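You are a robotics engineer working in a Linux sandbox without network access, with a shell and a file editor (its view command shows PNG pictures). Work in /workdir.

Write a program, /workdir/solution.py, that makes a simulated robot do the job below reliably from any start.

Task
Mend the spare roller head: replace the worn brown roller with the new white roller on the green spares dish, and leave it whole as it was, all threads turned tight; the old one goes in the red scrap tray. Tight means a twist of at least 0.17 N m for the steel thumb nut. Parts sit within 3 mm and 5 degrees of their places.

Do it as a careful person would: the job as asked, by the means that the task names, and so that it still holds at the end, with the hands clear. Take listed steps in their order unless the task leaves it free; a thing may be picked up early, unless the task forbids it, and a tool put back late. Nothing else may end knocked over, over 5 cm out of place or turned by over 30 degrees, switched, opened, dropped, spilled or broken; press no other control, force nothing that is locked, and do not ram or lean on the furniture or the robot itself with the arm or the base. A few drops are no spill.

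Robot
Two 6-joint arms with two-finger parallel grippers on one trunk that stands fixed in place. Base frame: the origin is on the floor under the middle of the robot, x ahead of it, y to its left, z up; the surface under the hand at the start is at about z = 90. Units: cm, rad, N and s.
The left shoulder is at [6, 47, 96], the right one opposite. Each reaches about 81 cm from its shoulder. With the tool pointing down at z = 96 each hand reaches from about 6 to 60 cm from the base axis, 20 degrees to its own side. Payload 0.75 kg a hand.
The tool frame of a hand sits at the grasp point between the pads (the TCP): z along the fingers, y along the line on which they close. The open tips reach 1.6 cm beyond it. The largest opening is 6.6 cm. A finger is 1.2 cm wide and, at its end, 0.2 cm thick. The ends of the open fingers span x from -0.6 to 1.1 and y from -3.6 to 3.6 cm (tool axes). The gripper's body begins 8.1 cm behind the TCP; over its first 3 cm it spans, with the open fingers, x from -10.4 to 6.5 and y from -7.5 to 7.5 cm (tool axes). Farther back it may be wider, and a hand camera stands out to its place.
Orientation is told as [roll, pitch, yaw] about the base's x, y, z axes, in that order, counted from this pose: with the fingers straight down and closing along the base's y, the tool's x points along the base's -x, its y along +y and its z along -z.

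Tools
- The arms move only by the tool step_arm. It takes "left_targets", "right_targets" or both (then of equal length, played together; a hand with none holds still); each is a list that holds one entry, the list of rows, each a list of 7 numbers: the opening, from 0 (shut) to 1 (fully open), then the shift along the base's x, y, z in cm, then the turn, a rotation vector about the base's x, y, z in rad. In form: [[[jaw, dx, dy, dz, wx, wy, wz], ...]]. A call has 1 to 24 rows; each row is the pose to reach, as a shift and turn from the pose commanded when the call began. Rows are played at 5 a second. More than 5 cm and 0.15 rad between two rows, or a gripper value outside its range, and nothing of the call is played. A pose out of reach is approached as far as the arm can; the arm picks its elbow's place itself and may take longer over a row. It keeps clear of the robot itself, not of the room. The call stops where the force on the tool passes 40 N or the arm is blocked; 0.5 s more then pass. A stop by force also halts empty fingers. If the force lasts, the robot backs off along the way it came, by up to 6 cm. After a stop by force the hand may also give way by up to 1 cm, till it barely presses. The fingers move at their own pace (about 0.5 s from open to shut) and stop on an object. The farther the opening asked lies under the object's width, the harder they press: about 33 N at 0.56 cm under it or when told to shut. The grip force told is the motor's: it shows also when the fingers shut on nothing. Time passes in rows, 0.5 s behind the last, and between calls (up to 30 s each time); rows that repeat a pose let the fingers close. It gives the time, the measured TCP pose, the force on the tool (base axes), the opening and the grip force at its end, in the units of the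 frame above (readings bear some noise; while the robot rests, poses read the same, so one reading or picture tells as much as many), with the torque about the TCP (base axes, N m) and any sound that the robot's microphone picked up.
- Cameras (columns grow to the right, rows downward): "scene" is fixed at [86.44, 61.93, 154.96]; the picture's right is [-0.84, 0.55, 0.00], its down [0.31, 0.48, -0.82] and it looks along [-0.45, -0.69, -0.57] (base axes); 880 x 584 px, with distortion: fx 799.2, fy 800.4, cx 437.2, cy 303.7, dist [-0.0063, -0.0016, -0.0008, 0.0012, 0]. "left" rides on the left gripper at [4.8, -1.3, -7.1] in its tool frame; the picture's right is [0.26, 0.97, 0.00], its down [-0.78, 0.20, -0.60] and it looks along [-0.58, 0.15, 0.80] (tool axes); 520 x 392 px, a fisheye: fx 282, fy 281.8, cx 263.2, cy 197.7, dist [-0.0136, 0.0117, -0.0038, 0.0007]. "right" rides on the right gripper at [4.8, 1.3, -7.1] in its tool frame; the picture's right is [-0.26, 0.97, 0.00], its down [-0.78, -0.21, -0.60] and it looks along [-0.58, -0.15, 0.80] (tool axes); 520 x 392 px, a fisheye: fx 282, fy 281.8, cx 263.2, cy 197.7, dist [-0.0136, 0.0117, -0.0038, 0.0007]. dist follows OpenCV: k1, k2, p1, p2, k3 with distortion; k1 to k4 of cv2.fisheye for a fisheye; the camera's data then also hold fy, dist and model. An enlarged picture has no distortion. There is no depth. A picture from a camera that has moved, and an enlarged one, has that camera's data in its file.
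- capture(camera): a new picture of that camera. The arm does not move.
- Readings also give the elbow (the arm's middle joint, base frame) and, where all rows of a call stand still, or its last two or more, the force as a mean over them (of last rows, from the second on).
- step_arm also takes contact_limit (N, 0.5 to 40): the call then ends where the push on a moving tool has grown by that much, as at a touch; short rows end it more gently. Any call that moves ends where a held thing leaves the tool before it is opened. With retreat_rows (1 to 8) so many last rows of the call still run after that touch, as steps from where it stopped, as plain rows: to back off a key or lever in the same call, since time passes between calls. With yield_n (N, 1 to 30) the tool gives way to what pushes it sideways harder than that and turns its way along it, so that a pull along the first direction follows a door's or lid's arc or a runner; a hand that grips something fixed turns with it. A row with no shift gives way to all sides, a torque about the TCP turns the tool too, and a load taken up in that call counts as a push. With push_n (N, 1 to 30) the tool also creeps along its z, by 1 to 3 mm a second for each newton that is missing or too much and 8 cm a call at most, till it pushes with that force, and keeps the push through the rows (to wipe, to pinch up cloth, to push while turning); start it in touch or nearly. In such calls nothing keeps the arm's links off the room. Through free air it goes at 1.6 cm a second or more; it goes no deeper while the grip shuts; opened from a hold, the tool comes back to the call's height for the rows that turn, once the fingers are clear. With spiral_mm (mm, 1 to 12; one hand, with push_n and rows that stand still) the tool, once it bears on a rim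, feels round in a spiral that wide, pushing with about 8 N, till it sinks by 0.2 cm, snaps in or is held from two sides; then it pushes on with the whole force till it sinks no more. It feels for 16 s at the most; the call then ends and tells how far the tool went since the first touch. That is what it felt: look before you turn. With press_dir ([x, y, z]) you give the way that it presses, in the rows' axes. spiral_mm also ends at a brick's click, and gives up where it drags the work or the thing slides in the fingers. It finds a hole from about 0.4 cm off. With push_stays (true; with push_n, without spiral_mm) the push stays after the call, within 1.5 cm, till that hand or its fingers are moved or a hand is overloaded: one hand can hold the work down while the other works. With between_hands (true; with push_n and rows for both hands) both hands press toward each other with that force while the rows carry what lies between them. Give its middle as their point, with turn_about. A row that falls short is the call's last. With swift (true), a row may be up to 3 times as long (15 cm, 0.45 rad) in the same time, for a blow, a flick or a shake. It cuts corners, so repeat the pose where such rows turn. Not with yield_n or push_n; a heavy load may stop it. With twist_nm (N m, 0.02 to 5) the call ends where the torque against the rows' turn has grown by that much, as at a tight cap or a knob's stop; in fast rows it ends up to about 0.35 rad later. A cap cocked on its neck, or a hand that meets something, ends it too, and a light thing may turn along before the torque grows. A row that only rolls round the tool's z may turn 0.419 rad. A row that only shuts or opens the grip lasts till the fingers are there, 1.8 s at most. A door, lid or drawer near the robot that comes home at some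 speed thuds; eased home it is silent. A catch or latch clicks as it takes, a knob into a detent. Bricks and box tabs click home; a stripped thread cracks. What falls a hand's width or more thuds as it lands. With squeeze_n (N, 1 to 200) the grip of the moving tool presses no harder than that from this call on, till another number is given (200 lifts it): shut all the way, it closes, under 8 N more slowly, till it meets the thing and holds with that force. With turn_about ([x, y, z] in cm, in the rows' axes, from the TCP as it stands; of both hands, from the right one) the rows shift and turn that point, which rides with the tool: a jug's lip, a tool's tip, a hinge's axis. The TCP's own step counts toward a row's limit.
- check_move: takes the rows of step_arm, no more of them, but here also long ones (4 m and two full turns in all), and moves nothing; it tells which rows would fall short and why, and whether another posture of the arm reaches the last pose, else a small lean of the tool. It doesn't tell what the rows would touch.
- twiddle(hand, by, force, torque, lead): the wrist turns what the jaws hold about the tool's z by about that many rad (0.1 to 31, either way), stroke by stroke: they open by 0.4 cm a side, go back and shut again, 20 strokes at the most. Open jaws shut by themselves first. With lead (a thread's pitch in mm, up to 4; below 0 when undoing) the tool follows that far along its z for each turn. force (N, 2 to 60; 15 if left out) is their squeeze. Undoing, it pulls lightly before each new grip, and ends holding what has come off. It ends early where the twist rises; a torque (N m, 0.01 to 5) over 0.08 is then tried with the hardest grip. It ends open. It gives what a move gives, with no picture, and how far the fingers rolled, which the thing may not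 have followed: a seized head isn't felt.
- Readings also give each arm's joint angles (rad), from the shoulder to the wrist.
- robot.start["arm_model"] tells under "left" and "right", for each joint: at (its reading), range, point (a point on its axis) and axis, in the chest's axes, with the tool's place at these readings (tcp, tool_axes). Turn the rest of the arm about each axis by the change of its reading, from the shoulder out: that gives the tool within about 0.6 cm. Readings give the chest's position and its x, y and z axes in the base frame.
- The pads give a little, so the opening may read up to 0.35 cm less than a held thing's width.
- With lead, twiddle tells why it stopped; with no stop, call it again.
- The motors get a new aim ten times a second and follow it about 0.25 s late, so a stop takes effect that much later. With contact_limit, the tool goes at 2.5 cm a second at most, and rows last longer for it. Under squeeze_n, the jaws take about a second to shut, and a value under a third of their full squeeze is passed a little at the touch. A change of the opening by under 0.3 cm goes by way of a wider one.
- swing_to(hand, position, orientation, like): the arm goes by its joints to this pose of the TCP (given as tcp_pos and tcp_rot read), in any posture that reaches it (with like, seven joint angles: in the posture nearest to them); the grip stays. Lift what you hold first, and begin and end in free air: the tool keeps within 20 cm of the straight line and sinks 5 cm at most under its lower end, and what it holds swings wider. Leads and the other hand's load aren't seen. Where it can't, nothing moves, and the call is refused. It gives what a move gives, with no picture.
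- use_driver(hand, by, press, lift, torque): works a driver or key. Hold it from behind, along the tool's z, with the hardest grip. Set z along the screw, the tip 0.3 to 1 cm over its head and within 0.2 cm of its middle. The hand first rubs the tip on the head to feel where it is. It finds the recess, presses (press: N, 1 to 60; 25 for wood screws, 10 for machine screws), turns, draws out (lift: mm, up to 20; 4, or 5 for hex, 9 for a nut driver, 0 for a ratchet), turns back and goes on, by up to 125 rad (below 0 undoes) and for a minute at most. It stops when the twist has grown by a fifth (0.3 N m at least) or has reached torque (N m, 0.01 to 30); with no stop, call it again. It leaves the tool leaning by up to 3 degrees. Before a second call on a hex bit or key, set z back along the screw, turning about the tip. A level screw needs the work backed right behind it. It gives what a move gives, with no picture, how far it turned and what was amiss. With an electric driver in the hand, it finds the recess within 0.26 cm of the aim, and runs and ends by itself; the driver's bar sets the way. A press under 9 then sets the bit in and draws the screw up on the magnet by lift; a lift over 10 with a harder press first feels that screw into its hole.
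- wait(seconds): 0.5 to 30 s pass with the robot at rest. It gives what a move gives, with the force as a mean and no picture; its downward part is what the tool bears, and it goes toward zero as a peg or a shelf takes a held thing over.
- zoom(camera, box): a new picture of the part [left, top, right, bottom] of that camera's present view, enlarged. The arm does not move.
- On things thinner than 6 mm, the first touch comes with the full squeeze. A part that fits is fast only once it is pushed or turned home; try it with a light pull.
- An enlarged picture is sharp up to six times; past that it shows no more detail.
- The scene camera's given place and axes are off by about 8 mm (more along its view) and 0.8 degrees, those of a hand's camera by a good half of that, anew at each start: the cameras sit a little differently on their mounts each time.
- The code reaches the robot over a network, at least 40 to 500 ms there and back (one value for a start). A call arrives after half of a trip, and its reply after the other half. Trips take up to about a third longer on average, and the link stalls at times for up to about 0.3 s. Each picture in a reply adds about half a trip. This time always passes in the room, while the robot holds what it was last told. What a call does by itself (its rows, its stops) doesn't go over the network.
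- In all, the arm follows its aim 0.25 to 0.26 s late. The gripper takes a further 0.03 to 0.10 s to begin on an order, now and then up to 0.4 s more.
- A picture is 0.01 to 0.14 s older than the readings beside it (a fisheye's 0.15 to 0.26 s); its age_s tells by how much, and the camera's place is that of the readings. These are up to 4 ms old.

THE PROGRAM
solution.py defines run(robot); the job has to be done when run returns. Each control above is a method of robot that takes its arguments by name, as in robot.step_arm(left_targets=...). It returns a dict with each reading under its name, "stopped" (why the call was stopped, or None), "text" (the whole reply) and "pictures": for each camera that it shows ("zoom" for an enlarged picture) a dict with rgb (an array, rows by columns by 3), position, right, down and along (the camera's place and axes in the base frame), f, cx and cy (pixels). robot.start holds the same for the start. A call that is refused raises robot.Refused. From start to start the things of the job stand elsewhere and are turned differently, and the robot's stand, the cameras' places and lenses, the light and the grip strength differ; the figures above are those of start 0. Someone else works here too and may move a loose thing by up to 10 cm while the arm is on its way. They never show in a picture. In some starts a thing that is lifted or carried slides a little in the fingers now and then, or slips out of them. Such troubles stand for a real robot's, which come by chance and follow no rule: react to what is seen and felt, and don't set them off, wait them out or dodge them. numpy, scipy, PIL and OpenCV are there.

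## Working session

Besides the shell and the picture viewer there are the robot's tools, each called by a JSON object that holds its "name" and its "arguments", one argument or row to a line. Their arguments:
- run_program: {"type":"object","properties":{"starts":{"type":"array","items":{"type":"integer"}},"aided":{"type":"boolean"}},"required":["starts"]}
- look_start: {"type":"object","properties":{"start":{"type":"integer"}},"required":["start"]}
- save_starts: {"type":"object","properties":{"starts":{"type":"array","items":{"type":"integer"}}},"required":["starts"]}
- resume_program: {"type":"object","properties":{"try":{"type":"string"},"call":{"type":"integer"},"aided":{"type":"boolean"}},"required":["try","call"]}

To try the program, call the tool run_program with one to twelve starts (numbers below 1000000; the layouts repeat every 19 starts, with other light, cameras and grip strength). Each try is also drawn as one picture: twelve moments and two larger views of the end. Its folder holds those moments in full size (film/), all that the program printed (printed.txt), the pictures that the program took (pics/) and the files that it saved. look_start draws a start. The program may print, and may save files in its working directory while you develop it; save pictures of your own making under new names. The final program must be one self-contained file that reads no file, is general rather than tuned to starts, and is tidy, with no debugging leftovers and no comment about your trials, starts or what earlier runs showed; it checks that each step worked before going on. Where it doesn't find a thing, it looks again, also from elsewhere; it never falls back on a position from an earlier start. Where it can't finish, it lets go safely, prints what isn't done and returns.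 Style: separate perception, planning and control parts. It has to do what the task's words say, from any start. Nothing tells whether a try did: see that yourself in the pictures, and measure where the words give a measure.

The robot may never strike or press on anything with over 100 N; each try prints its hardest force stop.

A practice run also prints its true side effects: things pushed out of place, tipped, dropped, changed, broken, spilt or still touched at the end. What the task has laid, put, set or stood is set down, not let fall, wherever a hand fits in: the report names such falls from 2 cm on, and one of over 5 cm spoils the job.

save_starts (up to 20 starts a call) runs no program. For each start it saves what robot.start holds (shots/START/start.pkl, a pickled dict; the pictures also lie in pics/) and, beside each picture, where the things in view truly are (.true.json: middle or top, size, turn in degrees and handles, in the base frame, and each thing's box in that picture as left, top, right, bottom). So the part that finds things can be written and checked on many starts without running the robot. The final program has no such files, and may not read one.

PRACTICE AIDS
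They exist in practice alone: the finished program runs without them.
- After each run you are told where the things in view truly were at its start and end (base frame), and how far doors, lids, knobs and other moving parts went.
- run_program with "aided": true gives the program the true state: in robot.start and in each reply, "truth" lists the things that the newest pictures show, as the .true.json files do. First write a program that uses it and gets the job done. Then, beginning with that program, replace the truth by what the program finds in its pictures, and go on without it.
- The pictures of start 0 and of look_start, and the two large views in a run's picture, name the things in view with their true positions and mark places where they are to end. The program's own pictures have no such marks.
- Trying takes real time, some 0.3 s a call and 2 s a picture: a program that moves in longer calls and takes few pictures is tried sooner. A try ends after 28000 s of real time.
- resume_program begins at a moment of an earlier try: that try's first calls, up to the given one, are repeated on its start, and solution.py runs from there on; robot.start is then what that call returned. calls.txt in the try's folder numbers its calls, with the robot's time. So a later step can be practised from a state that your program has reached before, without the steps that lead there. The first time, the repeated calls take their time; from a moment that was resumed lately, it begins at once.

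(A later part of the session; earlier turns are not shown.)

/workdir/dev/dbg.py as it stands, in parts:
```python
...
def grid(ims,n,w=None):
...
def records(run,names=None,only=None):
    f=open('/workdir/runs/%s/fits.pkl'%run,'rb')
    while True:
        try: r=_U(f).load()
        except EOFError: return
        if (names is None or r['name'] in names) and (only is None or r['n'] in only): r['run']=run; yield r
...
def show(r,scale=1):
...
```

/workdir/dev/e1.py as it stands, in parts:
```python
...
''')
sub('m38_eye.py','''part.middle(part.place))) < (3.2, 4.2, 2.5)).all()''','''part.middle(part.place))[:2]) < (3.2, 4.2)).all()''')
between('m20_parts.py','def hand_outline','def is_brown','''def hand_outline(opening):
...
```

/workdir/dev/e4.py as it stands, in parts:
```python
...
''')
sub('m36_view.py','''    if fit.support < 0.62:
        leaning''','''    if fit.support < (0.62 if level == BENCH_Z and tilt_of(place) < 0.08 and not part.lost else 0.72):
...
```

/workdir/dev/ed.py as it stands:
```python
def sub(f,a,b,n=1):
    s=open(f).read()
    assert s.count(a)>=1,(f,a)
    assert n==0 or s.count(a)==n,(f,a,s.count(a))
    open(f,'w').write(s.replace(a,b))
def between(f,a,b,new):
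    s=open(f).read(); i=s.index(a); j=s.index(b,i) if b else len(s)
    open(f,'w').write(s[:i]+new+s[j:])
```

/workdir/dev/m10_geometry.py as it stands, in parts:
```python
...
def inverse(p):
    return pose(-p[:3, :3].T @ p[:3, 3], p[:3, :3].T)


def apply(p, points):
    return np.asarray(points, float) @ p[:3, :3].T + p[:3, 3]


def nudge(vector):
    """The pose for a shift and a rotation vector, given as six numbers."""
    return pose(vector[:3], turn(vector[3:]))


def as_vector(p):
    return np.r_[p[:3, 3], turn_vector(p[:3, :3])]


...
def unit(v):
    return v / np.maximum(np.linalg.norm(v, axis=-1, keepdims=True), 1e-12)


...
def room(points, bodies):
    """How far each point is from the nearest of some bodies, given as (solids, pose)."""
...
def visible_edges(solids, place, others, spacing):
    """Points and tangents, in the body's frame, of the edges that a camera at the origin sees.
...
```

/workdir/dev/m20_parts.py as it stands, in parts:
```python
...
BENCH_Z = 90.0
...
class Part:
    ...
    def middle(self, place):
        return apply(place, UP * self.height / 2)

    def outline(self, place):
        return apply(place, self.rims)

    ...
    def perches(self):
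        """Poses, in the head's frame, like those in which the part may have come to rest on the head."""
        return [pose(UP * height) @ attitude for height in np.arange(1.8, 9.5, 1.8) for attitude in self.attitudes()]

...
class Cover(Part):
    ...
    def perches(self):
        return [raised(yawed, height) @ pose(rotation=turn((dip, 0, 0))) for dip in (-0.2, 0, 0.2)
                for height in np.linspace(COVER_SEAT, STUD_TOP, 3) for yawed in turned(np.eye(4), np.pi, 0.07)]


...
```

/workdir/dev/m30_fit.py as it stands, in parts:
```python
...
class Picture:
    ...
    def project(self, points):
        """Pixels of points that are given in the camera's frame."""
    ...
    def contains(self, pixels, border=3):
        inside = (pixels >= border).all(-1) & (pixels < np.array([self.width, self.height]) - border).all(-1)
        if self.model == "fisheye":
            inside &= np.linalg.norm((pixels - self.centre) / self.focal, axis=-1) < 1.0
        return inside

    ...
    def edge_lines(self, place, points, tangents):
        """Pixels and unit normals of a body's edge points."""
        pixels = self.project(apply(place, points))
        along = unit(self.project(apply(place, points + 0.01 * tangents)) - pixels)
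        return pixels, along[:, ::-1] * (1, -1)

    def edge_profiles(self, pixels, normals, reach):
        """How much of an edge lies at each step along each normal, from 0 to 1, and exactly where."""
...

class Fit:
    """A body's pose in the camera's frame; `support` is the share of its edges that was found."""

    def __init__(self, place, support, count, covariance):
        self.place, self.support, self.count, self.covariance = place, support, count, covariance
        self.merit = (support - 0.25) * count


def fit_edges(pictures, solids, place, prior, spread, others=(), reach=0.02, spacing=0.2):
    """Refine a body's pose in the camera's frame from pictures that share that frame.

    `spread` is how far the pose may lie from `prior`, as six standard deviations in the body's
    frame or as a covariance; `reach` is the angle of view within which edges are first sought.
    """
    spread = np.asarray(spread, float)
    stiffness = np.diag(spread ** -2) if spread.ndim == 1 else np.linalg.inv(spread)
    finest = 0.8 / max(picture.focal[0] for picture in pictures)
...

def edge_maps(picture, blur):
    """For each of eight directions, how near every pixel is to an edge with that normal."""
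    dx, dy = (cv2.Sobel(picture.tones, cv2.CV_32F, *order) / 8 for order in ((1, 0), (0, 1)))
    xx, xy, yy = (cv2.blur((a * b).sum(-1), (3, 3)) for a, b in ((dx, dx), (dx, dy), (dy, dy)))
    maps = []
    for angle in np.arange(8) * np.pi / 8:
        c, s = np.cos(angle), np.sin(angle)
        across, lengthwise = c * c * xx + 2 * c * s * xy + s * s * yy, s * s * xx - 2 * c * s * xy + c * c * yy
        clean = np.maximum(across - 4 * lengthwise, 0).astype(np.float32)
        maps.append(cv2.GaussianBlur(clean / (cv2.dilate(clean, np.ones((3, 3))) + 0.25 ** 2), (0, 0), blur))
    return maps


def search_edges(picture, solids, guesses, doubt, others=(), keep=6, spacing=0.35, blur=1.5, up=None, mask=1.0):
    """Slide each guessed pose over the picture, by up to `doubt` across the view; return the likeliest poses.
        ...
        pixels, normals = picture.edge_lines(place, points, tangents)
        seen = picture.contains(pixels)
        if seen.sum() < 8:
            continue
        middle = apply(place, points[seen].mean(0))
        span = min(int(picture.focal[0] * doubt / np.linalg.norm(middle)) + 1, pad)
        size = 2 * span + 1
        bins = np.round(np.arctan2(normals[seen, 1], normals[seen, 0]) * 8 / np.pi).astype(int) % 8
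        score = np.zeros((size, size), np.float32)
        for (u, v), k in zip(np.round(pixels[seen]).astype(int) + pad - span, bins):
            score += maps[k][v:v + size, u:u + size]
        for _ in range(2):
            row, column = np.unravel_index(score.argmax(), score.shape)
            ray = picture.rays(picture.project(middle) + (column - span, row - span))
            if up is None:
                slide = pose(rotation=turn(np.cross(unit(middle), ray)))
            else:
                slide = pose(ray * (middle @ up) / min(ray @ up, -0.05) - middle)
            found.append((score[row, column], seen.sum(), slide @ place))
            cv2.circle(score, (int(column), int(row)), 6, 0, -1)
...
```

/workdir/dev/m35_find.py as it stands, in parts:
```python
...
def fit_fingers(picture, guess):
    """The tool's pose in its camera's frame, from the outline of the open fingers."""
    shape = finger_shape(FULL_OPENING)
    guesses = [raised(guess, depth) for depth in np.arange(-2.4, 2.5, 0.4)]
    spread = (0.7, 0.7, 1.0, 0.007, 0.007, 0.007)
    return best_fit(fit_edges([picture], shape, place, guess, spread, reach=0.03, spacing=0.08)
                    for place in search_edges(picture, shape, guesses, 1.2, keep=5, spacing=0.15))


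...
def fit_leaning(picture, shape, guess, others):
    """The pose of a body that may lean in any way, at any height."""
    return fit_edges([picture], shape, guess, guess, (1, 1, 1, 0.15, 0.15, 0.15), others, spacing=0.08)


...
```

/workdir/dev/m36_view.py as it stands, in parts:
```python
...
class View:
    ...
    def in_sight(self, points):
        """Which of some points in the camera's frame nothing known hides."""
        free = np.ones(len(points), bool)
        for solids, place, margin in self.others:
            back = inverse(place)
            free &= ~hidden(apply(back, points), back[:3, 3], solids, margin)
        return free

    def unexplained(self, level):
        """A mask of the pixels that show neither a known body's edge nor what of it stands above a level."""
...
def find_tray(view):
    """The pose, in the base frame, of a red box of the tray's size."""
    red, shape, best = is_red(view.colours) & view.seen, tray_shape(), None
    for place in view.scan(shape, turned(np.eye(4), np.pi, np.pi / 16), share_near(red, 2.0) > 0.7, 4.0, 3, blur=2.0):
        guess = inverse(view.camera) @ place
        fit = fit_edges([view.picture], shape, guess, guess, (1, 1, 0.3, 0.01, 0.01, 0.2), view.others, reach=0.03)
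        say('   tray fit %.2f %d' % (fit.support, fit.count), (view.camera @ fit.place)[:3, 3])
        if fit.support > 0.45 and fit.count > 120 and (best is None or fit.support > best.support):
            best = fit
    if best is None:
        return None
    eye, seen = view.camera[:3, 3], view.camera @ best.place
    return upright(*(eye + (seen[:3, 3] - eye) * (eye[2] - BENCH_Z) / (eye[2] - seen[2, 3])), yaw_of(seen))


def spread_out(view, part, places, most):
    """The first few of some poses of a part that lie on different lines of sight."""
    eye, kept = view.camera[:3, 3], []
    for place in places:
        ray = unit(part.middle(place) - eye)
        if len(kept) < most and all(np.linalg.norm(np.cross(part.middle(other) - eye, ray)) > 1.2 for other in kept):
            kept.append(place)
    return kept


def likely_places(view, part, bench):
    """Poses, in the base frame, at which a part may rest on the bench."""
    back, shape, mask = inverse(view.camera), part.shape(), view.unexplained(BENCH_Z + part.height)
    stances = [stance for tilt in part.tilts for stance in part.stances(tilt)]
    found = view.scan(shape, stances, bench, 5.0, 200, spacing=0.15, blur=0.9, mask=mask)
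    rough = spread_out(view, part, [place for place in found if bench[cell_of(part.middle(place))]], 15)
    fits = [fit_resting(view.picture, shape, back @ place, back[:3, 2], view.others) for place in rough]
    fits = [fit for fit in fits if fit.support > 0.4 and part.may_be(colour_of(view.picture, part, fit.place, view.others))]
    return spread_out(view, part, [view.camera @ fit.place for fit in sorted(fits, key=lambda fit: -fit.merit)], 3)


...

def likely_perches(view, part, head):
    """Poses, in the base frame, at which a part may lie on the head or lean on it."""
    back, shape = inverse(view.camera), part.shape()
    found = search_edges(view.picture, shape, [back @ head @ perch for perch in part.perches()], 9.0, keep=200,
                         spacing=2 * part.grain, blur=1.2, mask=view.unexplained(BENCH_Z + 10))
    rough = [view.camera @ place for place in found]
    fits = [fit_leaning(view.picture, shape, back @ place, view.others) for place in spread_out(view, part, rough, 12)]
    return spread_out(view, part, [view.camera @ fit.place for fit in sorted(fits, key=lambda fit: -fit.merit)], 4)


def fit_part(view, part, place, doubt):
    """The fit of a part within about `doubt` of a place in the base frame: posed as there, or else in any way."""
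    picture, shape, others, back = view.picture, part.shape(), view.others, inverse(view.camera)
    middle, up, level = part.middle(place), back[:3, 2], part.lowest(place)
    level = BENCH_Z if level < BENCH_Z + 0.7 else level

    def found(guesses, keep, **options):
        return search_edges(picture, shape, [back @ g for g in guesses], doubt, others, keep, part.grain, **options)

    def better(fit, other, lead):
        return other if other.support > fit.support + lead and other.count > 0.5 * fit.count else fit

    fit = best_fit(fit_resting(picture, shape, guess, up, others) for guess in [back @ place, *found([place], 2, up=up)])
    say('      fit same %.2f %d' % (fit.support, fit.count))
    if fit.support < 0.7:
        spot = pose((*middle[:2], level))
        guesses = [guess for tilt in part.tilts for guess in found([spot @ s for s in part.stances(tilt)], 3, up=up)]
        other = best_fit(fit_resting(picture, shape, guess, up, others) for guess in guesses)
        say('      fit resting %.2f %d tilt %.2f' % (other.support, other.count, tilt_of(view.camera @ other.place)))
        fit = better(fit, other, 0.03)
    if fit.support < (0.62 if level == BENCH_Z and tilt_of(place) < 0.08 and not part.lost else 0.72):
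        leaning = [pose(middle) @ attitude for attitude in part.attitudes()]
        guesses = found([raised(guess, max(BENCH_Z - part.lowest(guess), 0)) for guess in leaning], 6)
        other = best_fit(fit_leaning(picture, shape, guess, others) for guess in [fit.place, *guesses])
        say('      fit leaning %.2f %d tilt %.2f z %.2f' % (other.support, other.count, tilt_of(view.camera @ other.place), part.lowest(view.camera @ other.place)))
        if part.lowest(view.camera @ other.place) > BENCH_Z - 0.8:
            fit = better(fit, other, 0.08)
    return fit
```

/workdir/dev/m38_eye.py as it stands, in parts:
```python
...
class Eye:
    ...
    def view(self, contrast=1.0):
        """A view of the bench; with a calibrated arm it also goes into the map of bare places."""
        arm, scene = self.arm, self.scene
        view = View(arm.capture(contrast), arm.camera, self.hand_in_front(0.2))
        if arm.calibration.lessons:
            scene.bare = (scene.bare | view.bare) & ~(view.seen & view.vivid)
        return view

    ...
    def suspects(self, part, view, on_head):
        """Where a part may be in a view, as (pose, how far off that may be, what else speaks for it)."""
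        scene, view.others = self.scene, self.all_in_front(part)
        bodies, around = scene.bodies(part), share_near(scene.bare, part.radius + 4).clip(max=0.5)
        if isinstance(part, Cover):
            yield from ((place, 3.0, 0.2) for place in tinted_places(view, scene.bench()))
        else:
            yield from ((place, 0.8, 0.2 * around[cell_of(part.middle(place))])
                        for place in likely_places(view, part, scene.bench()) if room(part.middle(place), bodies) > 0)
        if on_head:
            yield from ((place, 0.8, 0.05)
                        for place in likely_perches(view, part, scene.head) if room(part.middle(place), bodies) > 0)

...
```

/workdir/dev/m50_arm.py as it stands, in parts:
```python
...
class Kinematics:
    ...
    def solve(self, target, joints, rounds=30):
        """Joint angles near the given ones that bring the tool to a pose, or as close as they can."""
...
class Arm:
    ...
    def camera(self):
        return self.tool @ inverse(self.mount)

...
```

```bash
cd /workdir/dev; grep -n "fit_edges(" m*.py | grep -v "\[picture\]\|\[view.picture\]"; cat ed.py; cat > /tmp/e.py <<'E'
from ed import *
f='m30_fit.py'
between(f,'class Fit:','def edge_maps','''NORMALS = np.array([(np.cos(angle), np.sin(angle)) for angle in np.arange(8) * np.pi / 8])


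class Fit:
    """A body's pose in the camera's frame; `support` is the share of its edges that was found."""

    def __init__(self, place, support, count, covariance):
        self.place, self.support, self.count, self.covariance = place, support, count, covariance
        self.merit = (support - 0.25) * count


def support_of(found, normals):
    """The share of some edge points that is found; it is low if those all run one way, as along a straight line."""
    weights = (normals @ NORMALS.T) ** 2
    return min(found.mean(), 3 * (found @ weights / (weights.sum(0) + 1e-9)).min())


def fit_edges(picture, solids, place, prior, spread, others=(), reach=0.02, spacing=0.2):
    """Refine a body's pose in the camera's frame from a picture.

    `spread` is how far the pose may lie from `prior`, as six standard deviations in the body's
    frame or as a covariance; `reach` is the angle of view within which edges are first sought.
    """
    spread, finest = np.asarray(spread, float), 0.8
    stiffness = np.diag(spread ** -2) if spread.ndim == 1 else np.linalg.inv(spread)
    for sigma in [*np.geomspace(max(reach / 2 * picture.focal[0], finest), finest, 5), finest]:
        points, tangents, groups = visible_edges(solids, place, others, spacing)
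        pixels, normals = picture.edge_lines(place, points, tangents)
        seen = picture.contains(pixels)
        if not seen.any():
            return Fit(prior, 0.0, 0, np.linalg.inv(stiffness))
        points, pixels, normals, groups = points[seen], pixels[seen], normals[seen], groups[seen]
        strength, offsets = picture.edge_profiles(pixels, normals, int(2.5 * sigma + 2))
        share = 1 / np.sqrt(np.bincount(groups)[groups])
        for _ in range(3):
            now = picture.project(apply(place, points))
            moved = [picture.project(apply(place @ nudge(1e-4 * axis), points)) for axis in np.eye(6)]
            slope = np.stack([((m - now) * normals).sum(1) * 1e4 for m in moved], 1)
            misses = offsets - ((now - pixels) * normals).sum(1)[:, None]
            belief = strength * np.exp(-0.5 * (misses / sigma) ** 2)
            total = belief.sum(1)
            miss = (belief * misses).sum(1) / (total + 1e-9)
            weight = total / (total + 0.15) * share / sigma ** 2
            matrix = stiffness + slope.T @ (slope * weight[:, None])
            gradient = slope.T @ (weight * miss) - stiffness @ as_vector(inverse(prior) @ place)
            place = place @ nudge(np.linalg.solve(matrix, gradient))
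    found = (strength * np.exp(-0.5 * (misses / (1.5 * sigma)) ** 2)).max(1)
    return Fit(place, support_of(found, normals), len(points), np.linalg.inv(matrix))


''')
sub(f,'''    for angle in np.arange(8) * np.pi / 8:
        c, s = np.cos(angle), np.sin(angle)
''','''    for c, s in NORMALS:
''')
for g in('m35_find.py','m36_view.py'):
    s=open(g).read().replace('fit_edges([picture]','fit_edges(picture').replace('fit_edges([view.picture]','fit_edges(view.picture'); open(g,'w').write(s)
E
PYTHONPATH=. python /tmp/e.py; grep -n "def edge_maps" -B3 -A3 m30_fit.py; grep -n "fit_edges(" m*.py | wc -l
```

```text
m30_fit.py:90:def fit_edges(pictures, solids, place, prior, spread, others=(), reach=0.02, spacing=0.2):
def sub(f,a,b,n=1):
    s=open(f).read()
    assert s.count(a)>=1,(f,a)
    assert n==0 or s.count(a)==n,(f,a,s.count(a))
    open(f,'w').write(s.replace(a,b))
def between(f,a,b,new):
    s=open(f).read(); i=s.index(a); j=s.index(b,i) if b else len(s)
    open(f,'w').write(s[:i]+new+s[j:])
129-    return Fit(place, support_of(found, normals), len(points), np.linalg.inv(matrix))
130-
131-
132:def edge_maps(picture, blur):
133-    """For each of eight directions, how near every pixel is to an edge with that normal."""
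134-    dx, dy = (cv2.Sobel(picture.tones, cv2.CV_32F, *order) / 8 for order in ((1, 0), (0, 1)))
135-    xx, xy, yy = (cv2.blur((a * b).sum(-1), (3, 3)) for a, b in ((dx, dx), (dx, dy), (dy, dy)))
10
```

```bash
cd /workdir/dev; cat > /tmp/e.py <<'E'
from ed import *
f='m30_fit.py'
sub(f,'''        score = np.zeros((size, size), np.float32)
        for (u, v), k in zip(np.round(pixels[seen]).astype(int) + pad - span, bins):
            score += maps[k][v:v + size, u:u + size]
''','''        sums = np.zeros((8, size, size), np.float32)
        for (u, v), k in zip(np.round(pixels[seen]).astype(int) + pad - span, bins):
            sums[k] += maps[k][v:v + size, u:u + size]
        weights = (NORMALS @ NORMALS.T) ** 2
        weights = (weights * len(bins) / (weights @ np.bincount(bins, minlength=8) + 1e-6)[:, None]).astype(np.float32)
        score = COMBINE(sums.sum(0), np.tensordot(weights, sums, 1).min(0))
''')
E
PYTHONPATH=. python /tmp/e.py
cat > /tmp/a.py <<'E'
exec(open('dbg.py').read())
import time
COMBINE={'sum':lambda s,w:s,'weak':lambda s,w:w,'min2':lambda s,w:np.minimum(s,1.5*w)}[sys.argv[1]]
out={}
for run in sorted(os.listdir('/workdir/runs')):
    if run<'029' or not os.path.exists('/workdir/runs/%s/fits.pkl'%run): continue
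    for r in records(run,['likely_places','likely_perches']):
        view,part=r['args'][:2]
        if not isinstance(part,Part): continue
        key={'Nut':'nut','Cover':'cover','Plate':'plate','Roller':'roller'}[type(part).__name__]
        if r['truth'] is not None: T=[np.array(t['centre']) for t in r['truth'][1] if key in t['name'] and 'head' not in t['name']]
        elif run=='035_start41' and r['n']<20: T=[np.array((45.4,4.7,98.6))]
        else: continue
        back=inverse(view.camera); eye=view.camera[:3,3]
        T=[t for t in T if view.picture.contains(view.picture.project(apply(back,t))) and view.in_sight(apply(back,t)[None])[0] and unit(t-eye)[2]<-0.55]
        T=[t for t in T if (t[2]>92.5)==(r['name']=='likely_perches')]
        if not T: continue
        t0=time.time(); res=globals()[r['name']](*r['args'])
        hit=[i for i,p in enumerate(res) if any(np.linalg.norm(np.cross(part.middle(p)-eye,unit(t-eye)))<1.0 for t in T)]
        out[run,r['n']]=(r['name'],key,hit[0] if hit else None,len(res),round(time.time()-t0,1),T[0])
        pickle.dump(out,open('/tmp/o_%s.pkl'%sys.argv[1],'wb'))
E
export OMP_NUM_THREADS=1 OPENBLAS_NUM_THREADS=1; timeout 560 python /tmp/a.py sum & timeout 560 python /tmp/a.py weak; wait
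cat > /tmp/c.py <<'E'
import pickle,sys
O=[pickle.load(open('/tmp/o_%s.pkl'%k,'rb')) for k in sys.argv[1:]]
K=[k for k in O[0] if all(k in o for o in O)]
for o in O: print(len(o),'hit',sum(o[k][2] is not None for k in K),'first',sum(o[k][2]==0 for k in K),'returned',sum(o[k][3] for k in K),'time',sum(o[k][4] for k in K))
for k in K:
    if any(o[k][2]!=0 for o in O): print(k,O[0][k][0][7:],O[0][k][1],[o[k][2] for o in O],O[0][k][5])
E
python /tmp/c.py sum weak
```

```text
94 hit 44 first 44 returned 93 time 459.8
93 hit 49 first 49 returned 101 time 461.6
('029_start11', 4) places roller [None, None] [59.6 25.3 91.1]
('029_start14', 4) places roller [None, None] [39.1  1.8 91.1]
('029_start18', 40) places nut [0, None] [41.7 30.9 91.1]
('029_start18', 48) places nut [None, 0] [41.7 30.9 91.1]
('029_start4', 4) places roller [None, None] [49.3 10.4 91.1]
('029_start4', 20) places nut [None, None] [46.3 15.3 90.8]
('031_start21', 4) places roller [None, None] [36.3  2.5 91.1]
('031_start21', 14) places roller [None, None] [36.3  2.5 91.1]
('031_start22', 4) places roller [None, None] [41.4 -0.9 91.1]
('031_start23', 4) places roller [None, None] [49.3 10.4 91.1]
('031_start24', 62) places plate [None, None] [42.5 42.3 91. ]
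('031_start26', 4) places roller [None, None] [ 33.5 -13.2  91.1]
('031_start26', 6) places roller [None, None] [ 33.5 -13.2  91.1]
('031_start26', 66) places nut [None, None] [40.8 14.7 90.8]
('031_start27', 17) places nut [None, 0] [59.1 13.8 90.8]
('031_start27', 57) places nut [0, None] [47.1 22.  91.2]
('031_start27', 60) places nut [None, 0] [47.1 22.  91.2]
('031_start29', 4) places roller [None, None] [48.5  3.3 91.1]
('031_start30', 4) places roller [None, None] [59.6 25.3 91.1]
('032_start13', 53) places plate [None, None] [36.2 24.6 91. ]
('032_start13', 62) places plate [None, None] [54.5 42.  91. ]
('032_start13', 107) places nut [None, None] [67.6 21.  91.3]
('032_start13', 126) places nut [None, None] [67.6 21.  91.3]
('032_start13', 130) places nut [None, None] [67.6 21.  91.3]
('032_start13', 131) places nut [None, None] [67.6 21.  91.3]
('032_start13', 179) places nut [None, None] [67.6 21.  91.3]
('032_start13', 183) places nut [None, None] [67.6 21.  91.3]
('032_start13', 184) places nut [None, None] [67.6 21.  91.3]
('032_start13', 220) places nut [None, None] [67.6 21.  91.3]
('032_start13', 227) places nut [None, None] [67.6 21.  91.3]
('032_start13', 228) places nut [None, None] [67.6 21.  91.3]
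('032_start2', 4) places roller [None, None] [36.3  2.5 91.1]
('032_start3', 4) places roller [None, None] [41.4 -0.9 91.1]
('032_start3', 29) places nut [None, None] [52.2 -7.2 91.7]
('032_start3', 41) places nut [None, None] [52.2 -7.2 91.7]
('032_start3', 44) places nut [None, None] [52.2 -7.2 91.7]
('032_start3', 53) places nut [None, 0] [52.2 -7.2 91.7]
('032_start3', 60) places nut [None, None] [52.2 -7.2 91.7]
('032_start3', 65) places nut [None, None] [52.2 -7.2 91.7]
('032_start3', 84) places nut [None, None] [52.2 -7.2 91.7]
('032_start3', 100) places nut [None, 0] [52.2 -7.2 91.7]
('032_start3', 103) places nut [None, None] [52.2 -7.2 91.7]
('032_start3', 111) places nut [None, None] [52.2 -7.2 91.7]
('032_start3', 168) places nut [None, None] [52.2 -7.2 91.7]
('032_start3', 173) places nut [None, 0] [52.2 -7.2 91.7]
('032_start3', 174) places nut [None, None] [52.2 -7.2 91.7]
('032_start3', 178) places nut [None, None] [52.2 -7.2 91.7]
('032_start3', 213) places nut [None, 0] [52.2 -7.2 91.7]
('032_start3', 214) places nut [None, None] [52.2 -7.2 91.7]
('032_start3', 218) places nut [None, None] [52.2 -7.2 91.7]
('032_start5', 4) places roller [None, None] [52.9  7.2 91.1]
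```

```bash
cd /workdir/dev; sed -i "s/'min2':lambda s,w:np.minimum(s,1.5\*w)/'min2':lambda s,w:np.minimum(s,1.5*w),'avg':lambda s,w:(s+w)\/2/" /tmp/a.py; sed "s/\['likely_places','likely_perches'\]/['likely_perches']/; s/o_%s/p_%s/" /tmp/a.py > /tmp/a2.py
export OMP_NUM_THREADS=1 OPENBLAS_NUM_THREADS=1; timeout 560 python /tmp/a.py min2 & (for k in sum weak min2; do timeout 180 python /tmp/a2.py $k; done); wait
python /tmp/c.py sum weak min2 | grep -v "None, None, None"; sed "s/o_%s/p_%s/" /tmp/c.py > /tmp/c2.py; python /tmp/c2.py sum weak min2
```

```text
94 hit 44 first 44 returned 93 time 459.8
93 hit 49 first 49 returned 101 time 461.6
93 hit 47 first 47 returned 118 time 477.6
('029_start18', 40) places nut [0, None, 0] [41.7 30.9 91.1]
('029_start18', 48) places nut [None, 0, 0] [41.7 30.9 91.1]
('031_start27', 17) places nut [None, 0, 0] [59.1 13.8 90.8]
('031_start27', 57) places nut [0, None, 0] [47.1 22.  91.2]
('031_start27', 60) places nut [None, 0, 0] [47.1 22.  91.2]
('032_start3', 53) places nut [None, 0, None] [52.2 -7.2 91.7]
('032_start3', 100) places nut [None, 0, None] [52.2 -7.2 91.7]
('032_start3', 173) places nut [None, 0, None] [52.2 -7.2 91.7]
('032_start3', 213) places nut [None, 0, None] [52.2 -7.2 91.7]
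2 hit 1 first 1 returned 8 time 8.6
2 hit 1 first 1 returned 8 time 7.4
2 hit 2 first 1 returned 8 time 9.2
('035_start41', 5) perches nut [None, None, 3] [45.4  4.7 98.6]
```

```bash
cd /workdir/dev; cat > /tmp/e.py <<'E'
from ed import *
f='m30_fit.py'
sub(f,'''        weights = (NORMALS @ NORMALS.T) ** 2
        weights = (weights * len(bins) / (weights @ np.bincount(bins, minlength=8) + 1e-6)[:, None]).astype(np.float32)
        score = COMBINE(sums.sum(0), np.tensordot(weights, sums, 1).min(0))
''','''        score = len(bins) * support_of(sums, np.bincount(bins, minlength=8), NORMALS, 1.5)
''')
between(f,'def support_of','def fit_edges','''def support_of(found, counts, normals, limit):
    """The share of some edge points that is found, but at most `limit` times that share in any one direction.

    So a straight line does not pass for a part. The first axis of `found` runs over groups of `counts` points.
    """
    weights = (NORMALS @ normals.T) ** 2
    weights /= (weights @ counts + 1e-9)[:, None]
    return np.minimum(found.sum(0) / int(counts.sum()), limit * np.tensordot(weights.astype(found.dtype), found, 1).min(0))


''')
sub(f,'support_of(found, normals)','support_of(found, np.ones(len(found)), normals, 3)')
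f='m36_view.py'
between(f,'def likely_perches','def fit_part','''def likely_perches(view, part, head, bodies):
    """Poses, in the base frame, at which a part may lie on the head or lean on it."""
    back, shape = inverse(view.camera), part.shape()
    found = search_edges(view.picture, shape, [back @ head @ perch for perch in part.perches()], 9.0, keep=400,
                         spacing=2 * part.grain, blur=1.2, mask=view.unexplained(BENCH_Z + 10))
    rough = [view.camera @ place for place in found if abs(room(part.outline(view.camera @ place), bodies).min()) < 0.9]
    fits = [fit_leaning(view.picture, shape, back @ place, view.others) for place in spread_out(view, part, rough, 12)]
    return spread_out(view, part, [view.camera @ fit.place for fit in sorted(fits, key=lambda fit: -fit.merit)], 4)


''')
sub('m38_eye.py','''            yield from ((place, 0.8, 0.05)
                        for place in likely_perches(view, part, scene.head) if room(part.middle(place), bodies) > 0)''','''            yield from ((place, 0.8, 0.05) for place in likely_perches(view, part, scene.head, bodies))''')
E
PYTHONPATH=. python /tmp/e.py
cat > /tmp/a.py <<'E'
exec(open('dbg.py').read())
import time
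ims=[]
for run in sorted(os.listdir('/workdir/runs')):
    if run<'029' or not os.path.exists('/workdir/runs/%s/fits.pkl'%run): continue
    if run not in('029_start4','029_start8','031_start27','032_start13','032_start16','032_start18','032_start3','035_start41'): continue
    for r in records(run,['likely_perches']):
        view,part,head=r['args']
        if run=='035_start41' and r['n']>30: continue
        bodies=[(s,view.camera@p) for s,p,_ in view.others[1:]]
        t=time.time(); res=likely_perches(view,part,head,bodies); r['res']=res
        key={'Nut':'nut','Cover':'cover','Plate':'plate','Roller':'roller'}[type(part).__name__]
        T=[t['centre'] for t in r['truth'][1] if key in t['name'] and 'head' not in t['name']] if r['truth'] else ''
        print(run,r['n'],key,'%.1f'%(time.time()-t),T,[part.middle(p).round(1).tolist() for p in res])
        ims.append(show(r))
cv2.imwrite('/workdir/v/a.png',grid(ims,5,300))
E
timeout 560 python /tmp/a.py
```

```text
029_start4 31 cover 5.5 [] [[37.6, 5.5, 98.8], [38.6, 3.6, 97.2], [34.3, 0.5, 98.2], [34.3, 6.5, 98.0]]
029_start4 71 cover 5.5 [] [[38.0, -1.0, 98.9], [34.0, 2.7, 96.9], [33.5, -1.8, 96.6], [37.3, -2.0, 96.2]]
029_start4 107 cover 5.9 [] [[33.9, 2.7, 97.1], [33.7, -0.9, 96.6], [30.4, 0.0, 97.1], [37.5, -1.9, 95.8]]
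029_start4 138 cover 5.4 [] [[37.6, 5.6, 98.9], [38.5, 4.1, 97.5], [33.8, 3.8, 96.8], [37.8, 7.4, 98.2]]
029_start4 145 cover 4.3 [] [[33.9, 2.5, 96.8], [38.0, -1.0, 98.7], [38.6, -4.3, 100.1], [33.6, -0.9, 96.7]]
029_start8 26 nut 3.4 [[43.1, 20.2, 90.8], [61.4, -24.7, 90.8]] [[41.1, 1.7, 93.6], [43.4, 11.2, 98.8], [42.2, 12.8, 97.5], [40.9, 10.9, 96.5]]
029_start8 35 nut 3.3 [[43.1, 20.2, 90.8], [61.4, -24.7, 90.8]] [[40.9, 1.7, 97.5], [42.8, 1.7, 97.9], [39.9, 2.0, 90.7], [43.6, 3.0, 93.8]]
031_start27 20 nut 4.2 [[42.9, 25.1, 90.8], [59.1, 13.8, 90.8]] [[41.4, 9.6, 97.3], [38.6, 15.3, 92.8], [40.7, 17.8, 99.7], [40.1, 11.9, 97.0]]
031_start27 30 nut 4.2 [[42.9, 25.1, 90.8], [59.1, 13.8, 90.8]] [[42.6, 2.0, 98.2], [41.1, 1.6, 95.5], [43.3, 3.2, 95.5], [39.7, 4.6, 95.3]]
032_start13 87 nut 3.9 [[43.2, 21.5, 90.8], [67.6, 21.0, 91.3]] [[36.1, 10.8, 97.6], [37.8, 18.8, 98.5]]
032_start13 98 nut 3.9 [[43.2, 21.5, 90.8], [67.6, 21.0, 91.3]] [[36.5, 4.8, 98.0], [39.0, 17.5, 96.3], [34.6, 4.0, 94.1], [34.0, 3.1, 97.7]]
032_start16 38 roller 1.7 [[38.5, -16.6, 91.1], [39.0, 3.2, 94.7], [39.0, 6.8, 94.7], [37.5, -7.6, 90.7]] [[32.7, -1.0, 93.7], [39.0, 7.9, 93.7], [36.8, 12.6, 93.2], [38.6, 3.5, 93.2]]
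032_start16 47 roller 1.7 [[38.5, -16.6, 91.1], [39.0, 3.2, 94.7], [39.0, 6.8, 94.7], [37.5, -7.6, 90.7]] [[32.8, -2.9, 90.0], [35.6, 7.5, 96.7], [37.8, -2.7, 92.6], [33.8, -4.3, 94.2]]
032_start18 41 plate 5.4 [[42.8, 20.5, 97.3]] [[42.9, 20.2, 95.8], [34.5, 21.0, 91.0], [39.7, 17.3, 96.8], [39.7, 14.0, 90.9]]
032_start3 23 nut 4.4 [[43.4, 24.2, 90.8], [52.2, -7.2, 91.7]] [[40.7, 9.9, 99.4], [46.3, 1.9, 99.7], [41.9, 12.1, 97.0], [40.3, 9.8, 96.8]]
032_start3 30 nut 3.9 [[43.4, 24.2, 90.8], [52.2, -7.2, 91.7]] [[43.0, 6.2, 97.2], [46.5, 14.9, 93.4], [39.8, 3.8, 93.5], [38.9, 4.9, 97.0]]
032_start3 77 nut 3.6 [[43.4, 24.2, 90.8], [52.2, -7.2, 91.7]] [[42.8, 11.0, 99.1], [42.1, 12.4, 96.9], [40.0, 10.2, 97.9], [41.4, 9.6, 97.9]]
032_start3 86 nut 3.8 [[43.4, 24.2, 90.8], [52.2, -7.2, 91.7]] [[39.2, 5.0, 98.5], [42.5, 6.0, 97.7], [39.8, 2.9, 98.0], [44.9, 3.7, 93.5]]
035_start41 5 nut 3.7  [[48.8, 3.9, 95.3], [46.6, 3.8, 96.8], [47.8, 1.2, 97.3], [40.7, 17.7, 99.1]]
035_start41 15 nut 3.6  [[41.1, -0.0, 92.9], [42.3, 5.1, 95.7], [44.0, 2.2, 91.9], [39.4, 8.9, 97.0]]
```

View /workdir/v/a.png

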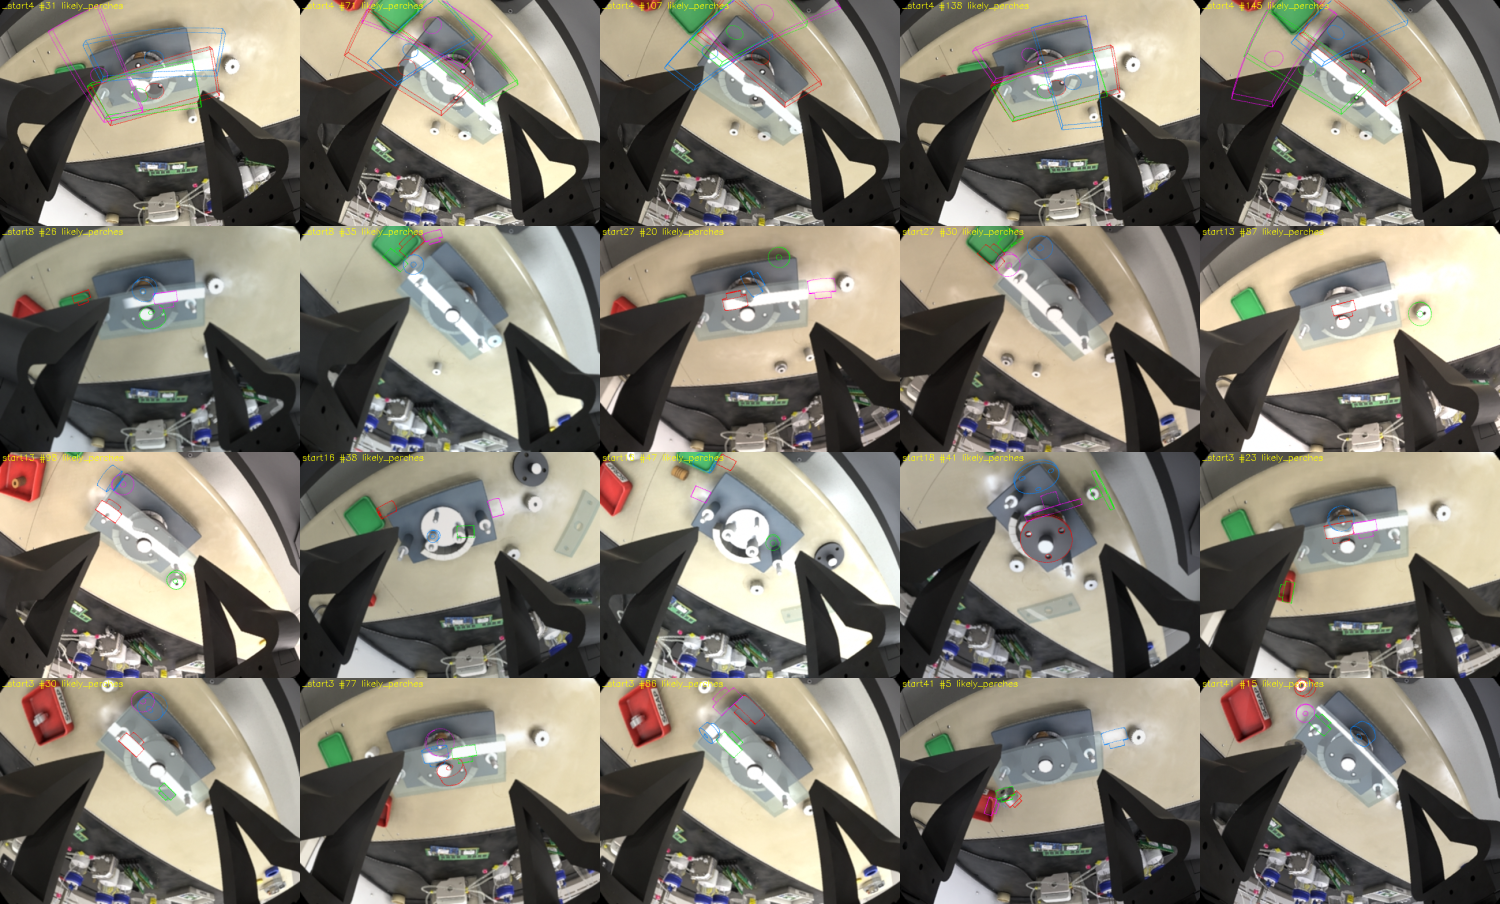

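```bash
cd /workdir/dev; cat > /tmp/e.py <<'E'
from ed import *
f='m36_view.py'
between(f,'def spread_out','def likely_places','''def spread_out(view, part, places, most, each=1):
    """The first few of some poses of a part, with no more than `each` on one line of sight."""
    eye, kept = view.camera[:3, 3], []
    for place in places:
        ray = unit(part.middle(place) - eye)
        if len(kept) < most and sum(np.linalg.norm(np.cross(part.middle(other) - eye, ray)) < 1.2 for other in kept) < each:
            kept.append(place)
    return kept


''')
sub(f,'''    rough = [view.camera @ place for place in found if abs(room(part.outline(view.camera @ place), bodies).min()) < 0.9]
    fits = [fit_leaning(view.picture, shape, back @ place, view.others) for place in spread_out(view, part, rough, 12)]
    return spread_out(view, part, [view.camera @ fit.place for fit in sorted(fits, key=lambda fit: -fit.merit)], 4)
''','''
    def touching(places):
        places = [view.camera @ place for place in places]
        return [place for place in places if abs(room(part.outline(place), bodies).min()) < 0.9]

    rough = spread_out(view, part, touching(found), 60, 6)
    fits = [fit_leaning(view.picture, shape, back @ place, view.others) for place in rough]
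    return spread_out(view, part, touching(fit.place for fit in sorted(fits, key=lambda fit: -fit.merit)), 4)
''')
E
PYTHONPATH=. python /tmp/e.py; timeout 560 python /tmp/a.py | grep "cover\|plate\|start41"
```

```text
029_start4 31 cover 7.6 [] [[37.6, 5.5, 98.8], [38.1, 6.8, 97.3], [38.6, 3.6, 97.2], [34.3, 0.5, 98.2]]
029_start4 71 cover 7.1 [] [[34.1, 2.4, 96.2], [38.0, -1.0, 98.9], [33.7, -0.9, 96.7], [31.6, -0.5, 96.4]]
029_start4 107 cover 7.7 [] [[34.2, 2.4, 96.2], [32.0, -0.2, 98.3], [33.4, -0.9, 97.1], [30.4, 0.0, 97.1]]
029_start4 138 cover 7.5 [] [[37.6, 5.6, 98.9], [38.5, 4.1, 97.5], [38.1, 6.9, 97.4], [34.3, 3.8, 97.2]]
029_start4 145 cover 7.3 [] [[34.1, 2.5, 96.2], [37.8, -0.4, 99.3], [38.6, -4.3, 100.1], [34.9, 0.8, 97.1]]
032_start18 41 plate 9.5 [[42.8, 20.5, 97.3]] [[42.9, 20.2, 97.2], [34.7, 20.5, 92.5], [34.6, 19.2, 92.5], [39.7, 17.3, 96.8]]
035_start41 5 nut 4.2  [[46.3, 4.6, 98.0], [46.8, 1.6, 98.7], [45.4, 4.0, 97.5], [40.7, 17.7, 99.1]]
035_start41 15 nut 4.4  [[42.1, 5.9, 96.4], [41.1, -0.0, 92.9], [39.5, 4.8, 96.2], [43.9, 2.2, 91.8]]
```

```bash
cd /workdir/dev; cat > /tmp/a.py <<'E'
exec(open('dbg.py').read())
import collections
n=collections.Counter()
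for run in sorted(os.listdir('/workdir/runs')):
    if not run.startswith(sys.argv[1]) or run=='033_start41': continue
    for r in records(run,['fit_head','fit_load','fit_on_seat','fit_part','find_head','find_tray']):
        old=r['res']
        if r['name']=='fit_head' and old is not None and r['n']%4 and old.support>0.5: continue
        new=globals()[r['name']](*r['args']); n[r['name']]+=1
        if (old is None)!=(new is None): print(run,r['n'],r['name'],'old',old is not None,'new',new is not None,flush=True); continue
        if old is None: continue
        if r['name'].startswith('find'):
            if np.linalg.norm((old-new)[:3,3])>0.5: print(run,r['n'],r['name'],old[:3,3],new[:3,3],flush=True)
            continue
        mid=(lambda p:r['args'][1].middle(p)) if r['name']!='fit_head' else (lambda p:p[:3,3])
        d=np.linalg.norm(mid(old.place)-mid(new.place))
        if max(old.support,new.support)>0.42 and (d>0.15 or abs(old.support-new.support)>0.04):
            print(run,r['n'],r['name'],getattr(r['args'][1],'name',''),getattr(r['args'][1],'lost',''),'old %.2f new %.2f d %.2f'%(old.support,new.support,d),flush=True)
print(n)
E
export OMP_NUM_THREADS=1 OPENBLAS_NUM_THREADS=1; python /tmp/a.py 031 > /tmp/r1.txt 2>&1 & python /tmp/a.py 033 > /tmp/r2.txt 2>&1; wait; cat /tmp/r1.txt /tmp/r2.txt
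```

```text
031_start20 5 fit_part new roller True old 0.52 new 0.02 d 0.42
031_start20 6 fit_part new roller True old 0.48 new 0.18 d 0.97
031_start20 9 fit_part new roller True old 0.53 new 0.45 d 0.12
031_start20 10 fit_part new roller True old 0.52 new 0.43 d 0.02
031_start20 11 fit_part new roller True old 0.48 new 0.04 d 0.78
031_start21 6 fit_part new roller True old 0.60 new 0.20 d 0.21
031_start21 7 fit_part new roller True old 0.44 new 0.01 d 0.83
031_start21 9 fit_part new roller True old 0.60 new 0.17 d 4.36
031_start21 10 fit_part new roller True old 0.62 new 0.20 d 3.59
031_start21 11 fit_part new roller True old 0.46 new 0.10 d 0.00
031_start21 91 fit_part worn roller False old 0.68 new 0.76 d 2.07
031_start22 36 fit_part worn roller False old 0.48 new 0.28 d 0.74
031_start24 5 fit_part new roller True old 0.54 new 0.09 d 0.52
031_start24 6 fit_part new roller True old 0.49 new 0.25 d 0.84
031_start24 7 fit_part new roller True old 0.48 new 0.26 d 0.53
031_start24 9 fit_part new roller True old 0.47 new 0.23 d 0.01
031_start24 10 fit_part new roller True old 0.47 new 0.15 d 0.00
031_start24 11 fit_part new roller True old 0.48 new 0.26 d 0.24
031_start27 19 fit_part thumb nut True old 0.46 new 0.21 d 1.12
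031_start27 22 fit_part thumb nut True old 0.48 new 0.22 d 0.42
031_start27 29 fit_part thumb nut True old 0.89 new 0.56 d 0.27
031_start27 31 fit_part thumb nut True old 0.45 new 0.38 d 1.61
031_start27 33 fit_part thumb nut True old 0.43 new 0.11 d 0.07
031_start27 34 fit_part thumb nut True old 0.43 new 0.13 d 0.19
031_start27 58 fit_part thumb nut True old 0.55 new 0.55 d 0.42
Counter({'fit_load': 281, 'fit_part': 238, 'fit_on_seat': 107, 'fit_head': 95, 'find_tray': 40, 'find_head': 13})
033_start31 15 fit_part thumb nut True old 0.49 new 0.18 d 0.54
033_start31 16 fit_part thumb nut True old 0.46 new 0.16 d 0.88
033_start31 19 fit_part thumb nut True old 0.50 new 0.11 d 1.92
033_start31 20 fit_part thumb nut True old 0.55 new 0.15 d 0.45
033_start31 21 fit_part thumb nut True old 0.56 new 0.07 d 0.00
033_start31 22 fit_part thumb nut True old 0.43 new 0.03 d 2.83
033_start32 5 fit_part new roller True old 0.45 new 0.03 d 0.37
033_start37 5 fit_part new roller True old 0.48 new 0.25 d 0.22
033_start37 7 fit_part new roller True old 0.43 new 0.13 d 0.65
033_start37 35 fit_part new roller False old 0.52 new 0.25 d 2.00
033_start38 5 fit_part new roller True old 0.50 new 0.04 d 1.44
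033_start38 6 fit_part new roller True old 0.52 new 0.04 d 0.31
033_start38 8 fit_part new roller True old 0.56 new 0.09 d 0.31
033_start38 9 fit_part new roller True old 0.48 new 0.19 d 0.74
033_start39 5 fit_part new roller True old 0.47 new 0.04 d 0.41
033_start39 7 fit_part new roller True old 0.51 new 0.51 d 0.32
033_start39 8 fit_part new roller True old 0.47 new 0.02 d 0.00
033_start39 9 fit_part new roller True old 0.43 new 0.05 d 0.00
Counter({'fit_load': 260, 'fit_part': 181, 'fit_on_seat': 108, 'fit_head': 91, 'find_tray': 35, 'find_head': 11})
```

```bash
cd /workdir/dev; cat > /tmp/a.py <<'E'
exec(open('dbg.py').read())
ims=[]
for run,n in(('031_start21',91),('031_start22',36),('031_start27',29),('031_start21',6),('031_start21',10)):
    r=next(records(run,only=[n])); ims.append(show(r))
    view,part=r['args'][:2]
    old=part.middle(view.camera@r['res'].place)
    r['res']=fit_part(*r['args']); ims.append(show(r))
    print(run,n,old,part.middle(view.camera@r['res'].place),[(t['name'][:6],t['centre']) for t in r['truth'][1] if np.linalg.norm(old-t['centre'])<4])
cv2.imwrite('/workdir/v/a.png',grid(ims[::2]+ims[1::2],5,300))
E
python /tmp/a.py
```

```text
031_start21 91 [40.235 -9.12  93.412] [40.806 -9.729 91.521] [('worn b', [42.3, -9.1, 91.5]), ('red sc', [42.6, -8.2, 91.2])]
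031_start22 36 [34.602  0.344 92.221] [34.877 -0.129 91.728] []
031_start27 29 [39.247  6.597 91.197] [39.273  6.868 91.234] []
031_start21 6 [24.194 35.995 91.773] [24.25  36.189 91.829] []
031_start21 10 [22.931 38.257 93.686] [22.94  40.644 91.007] []
```

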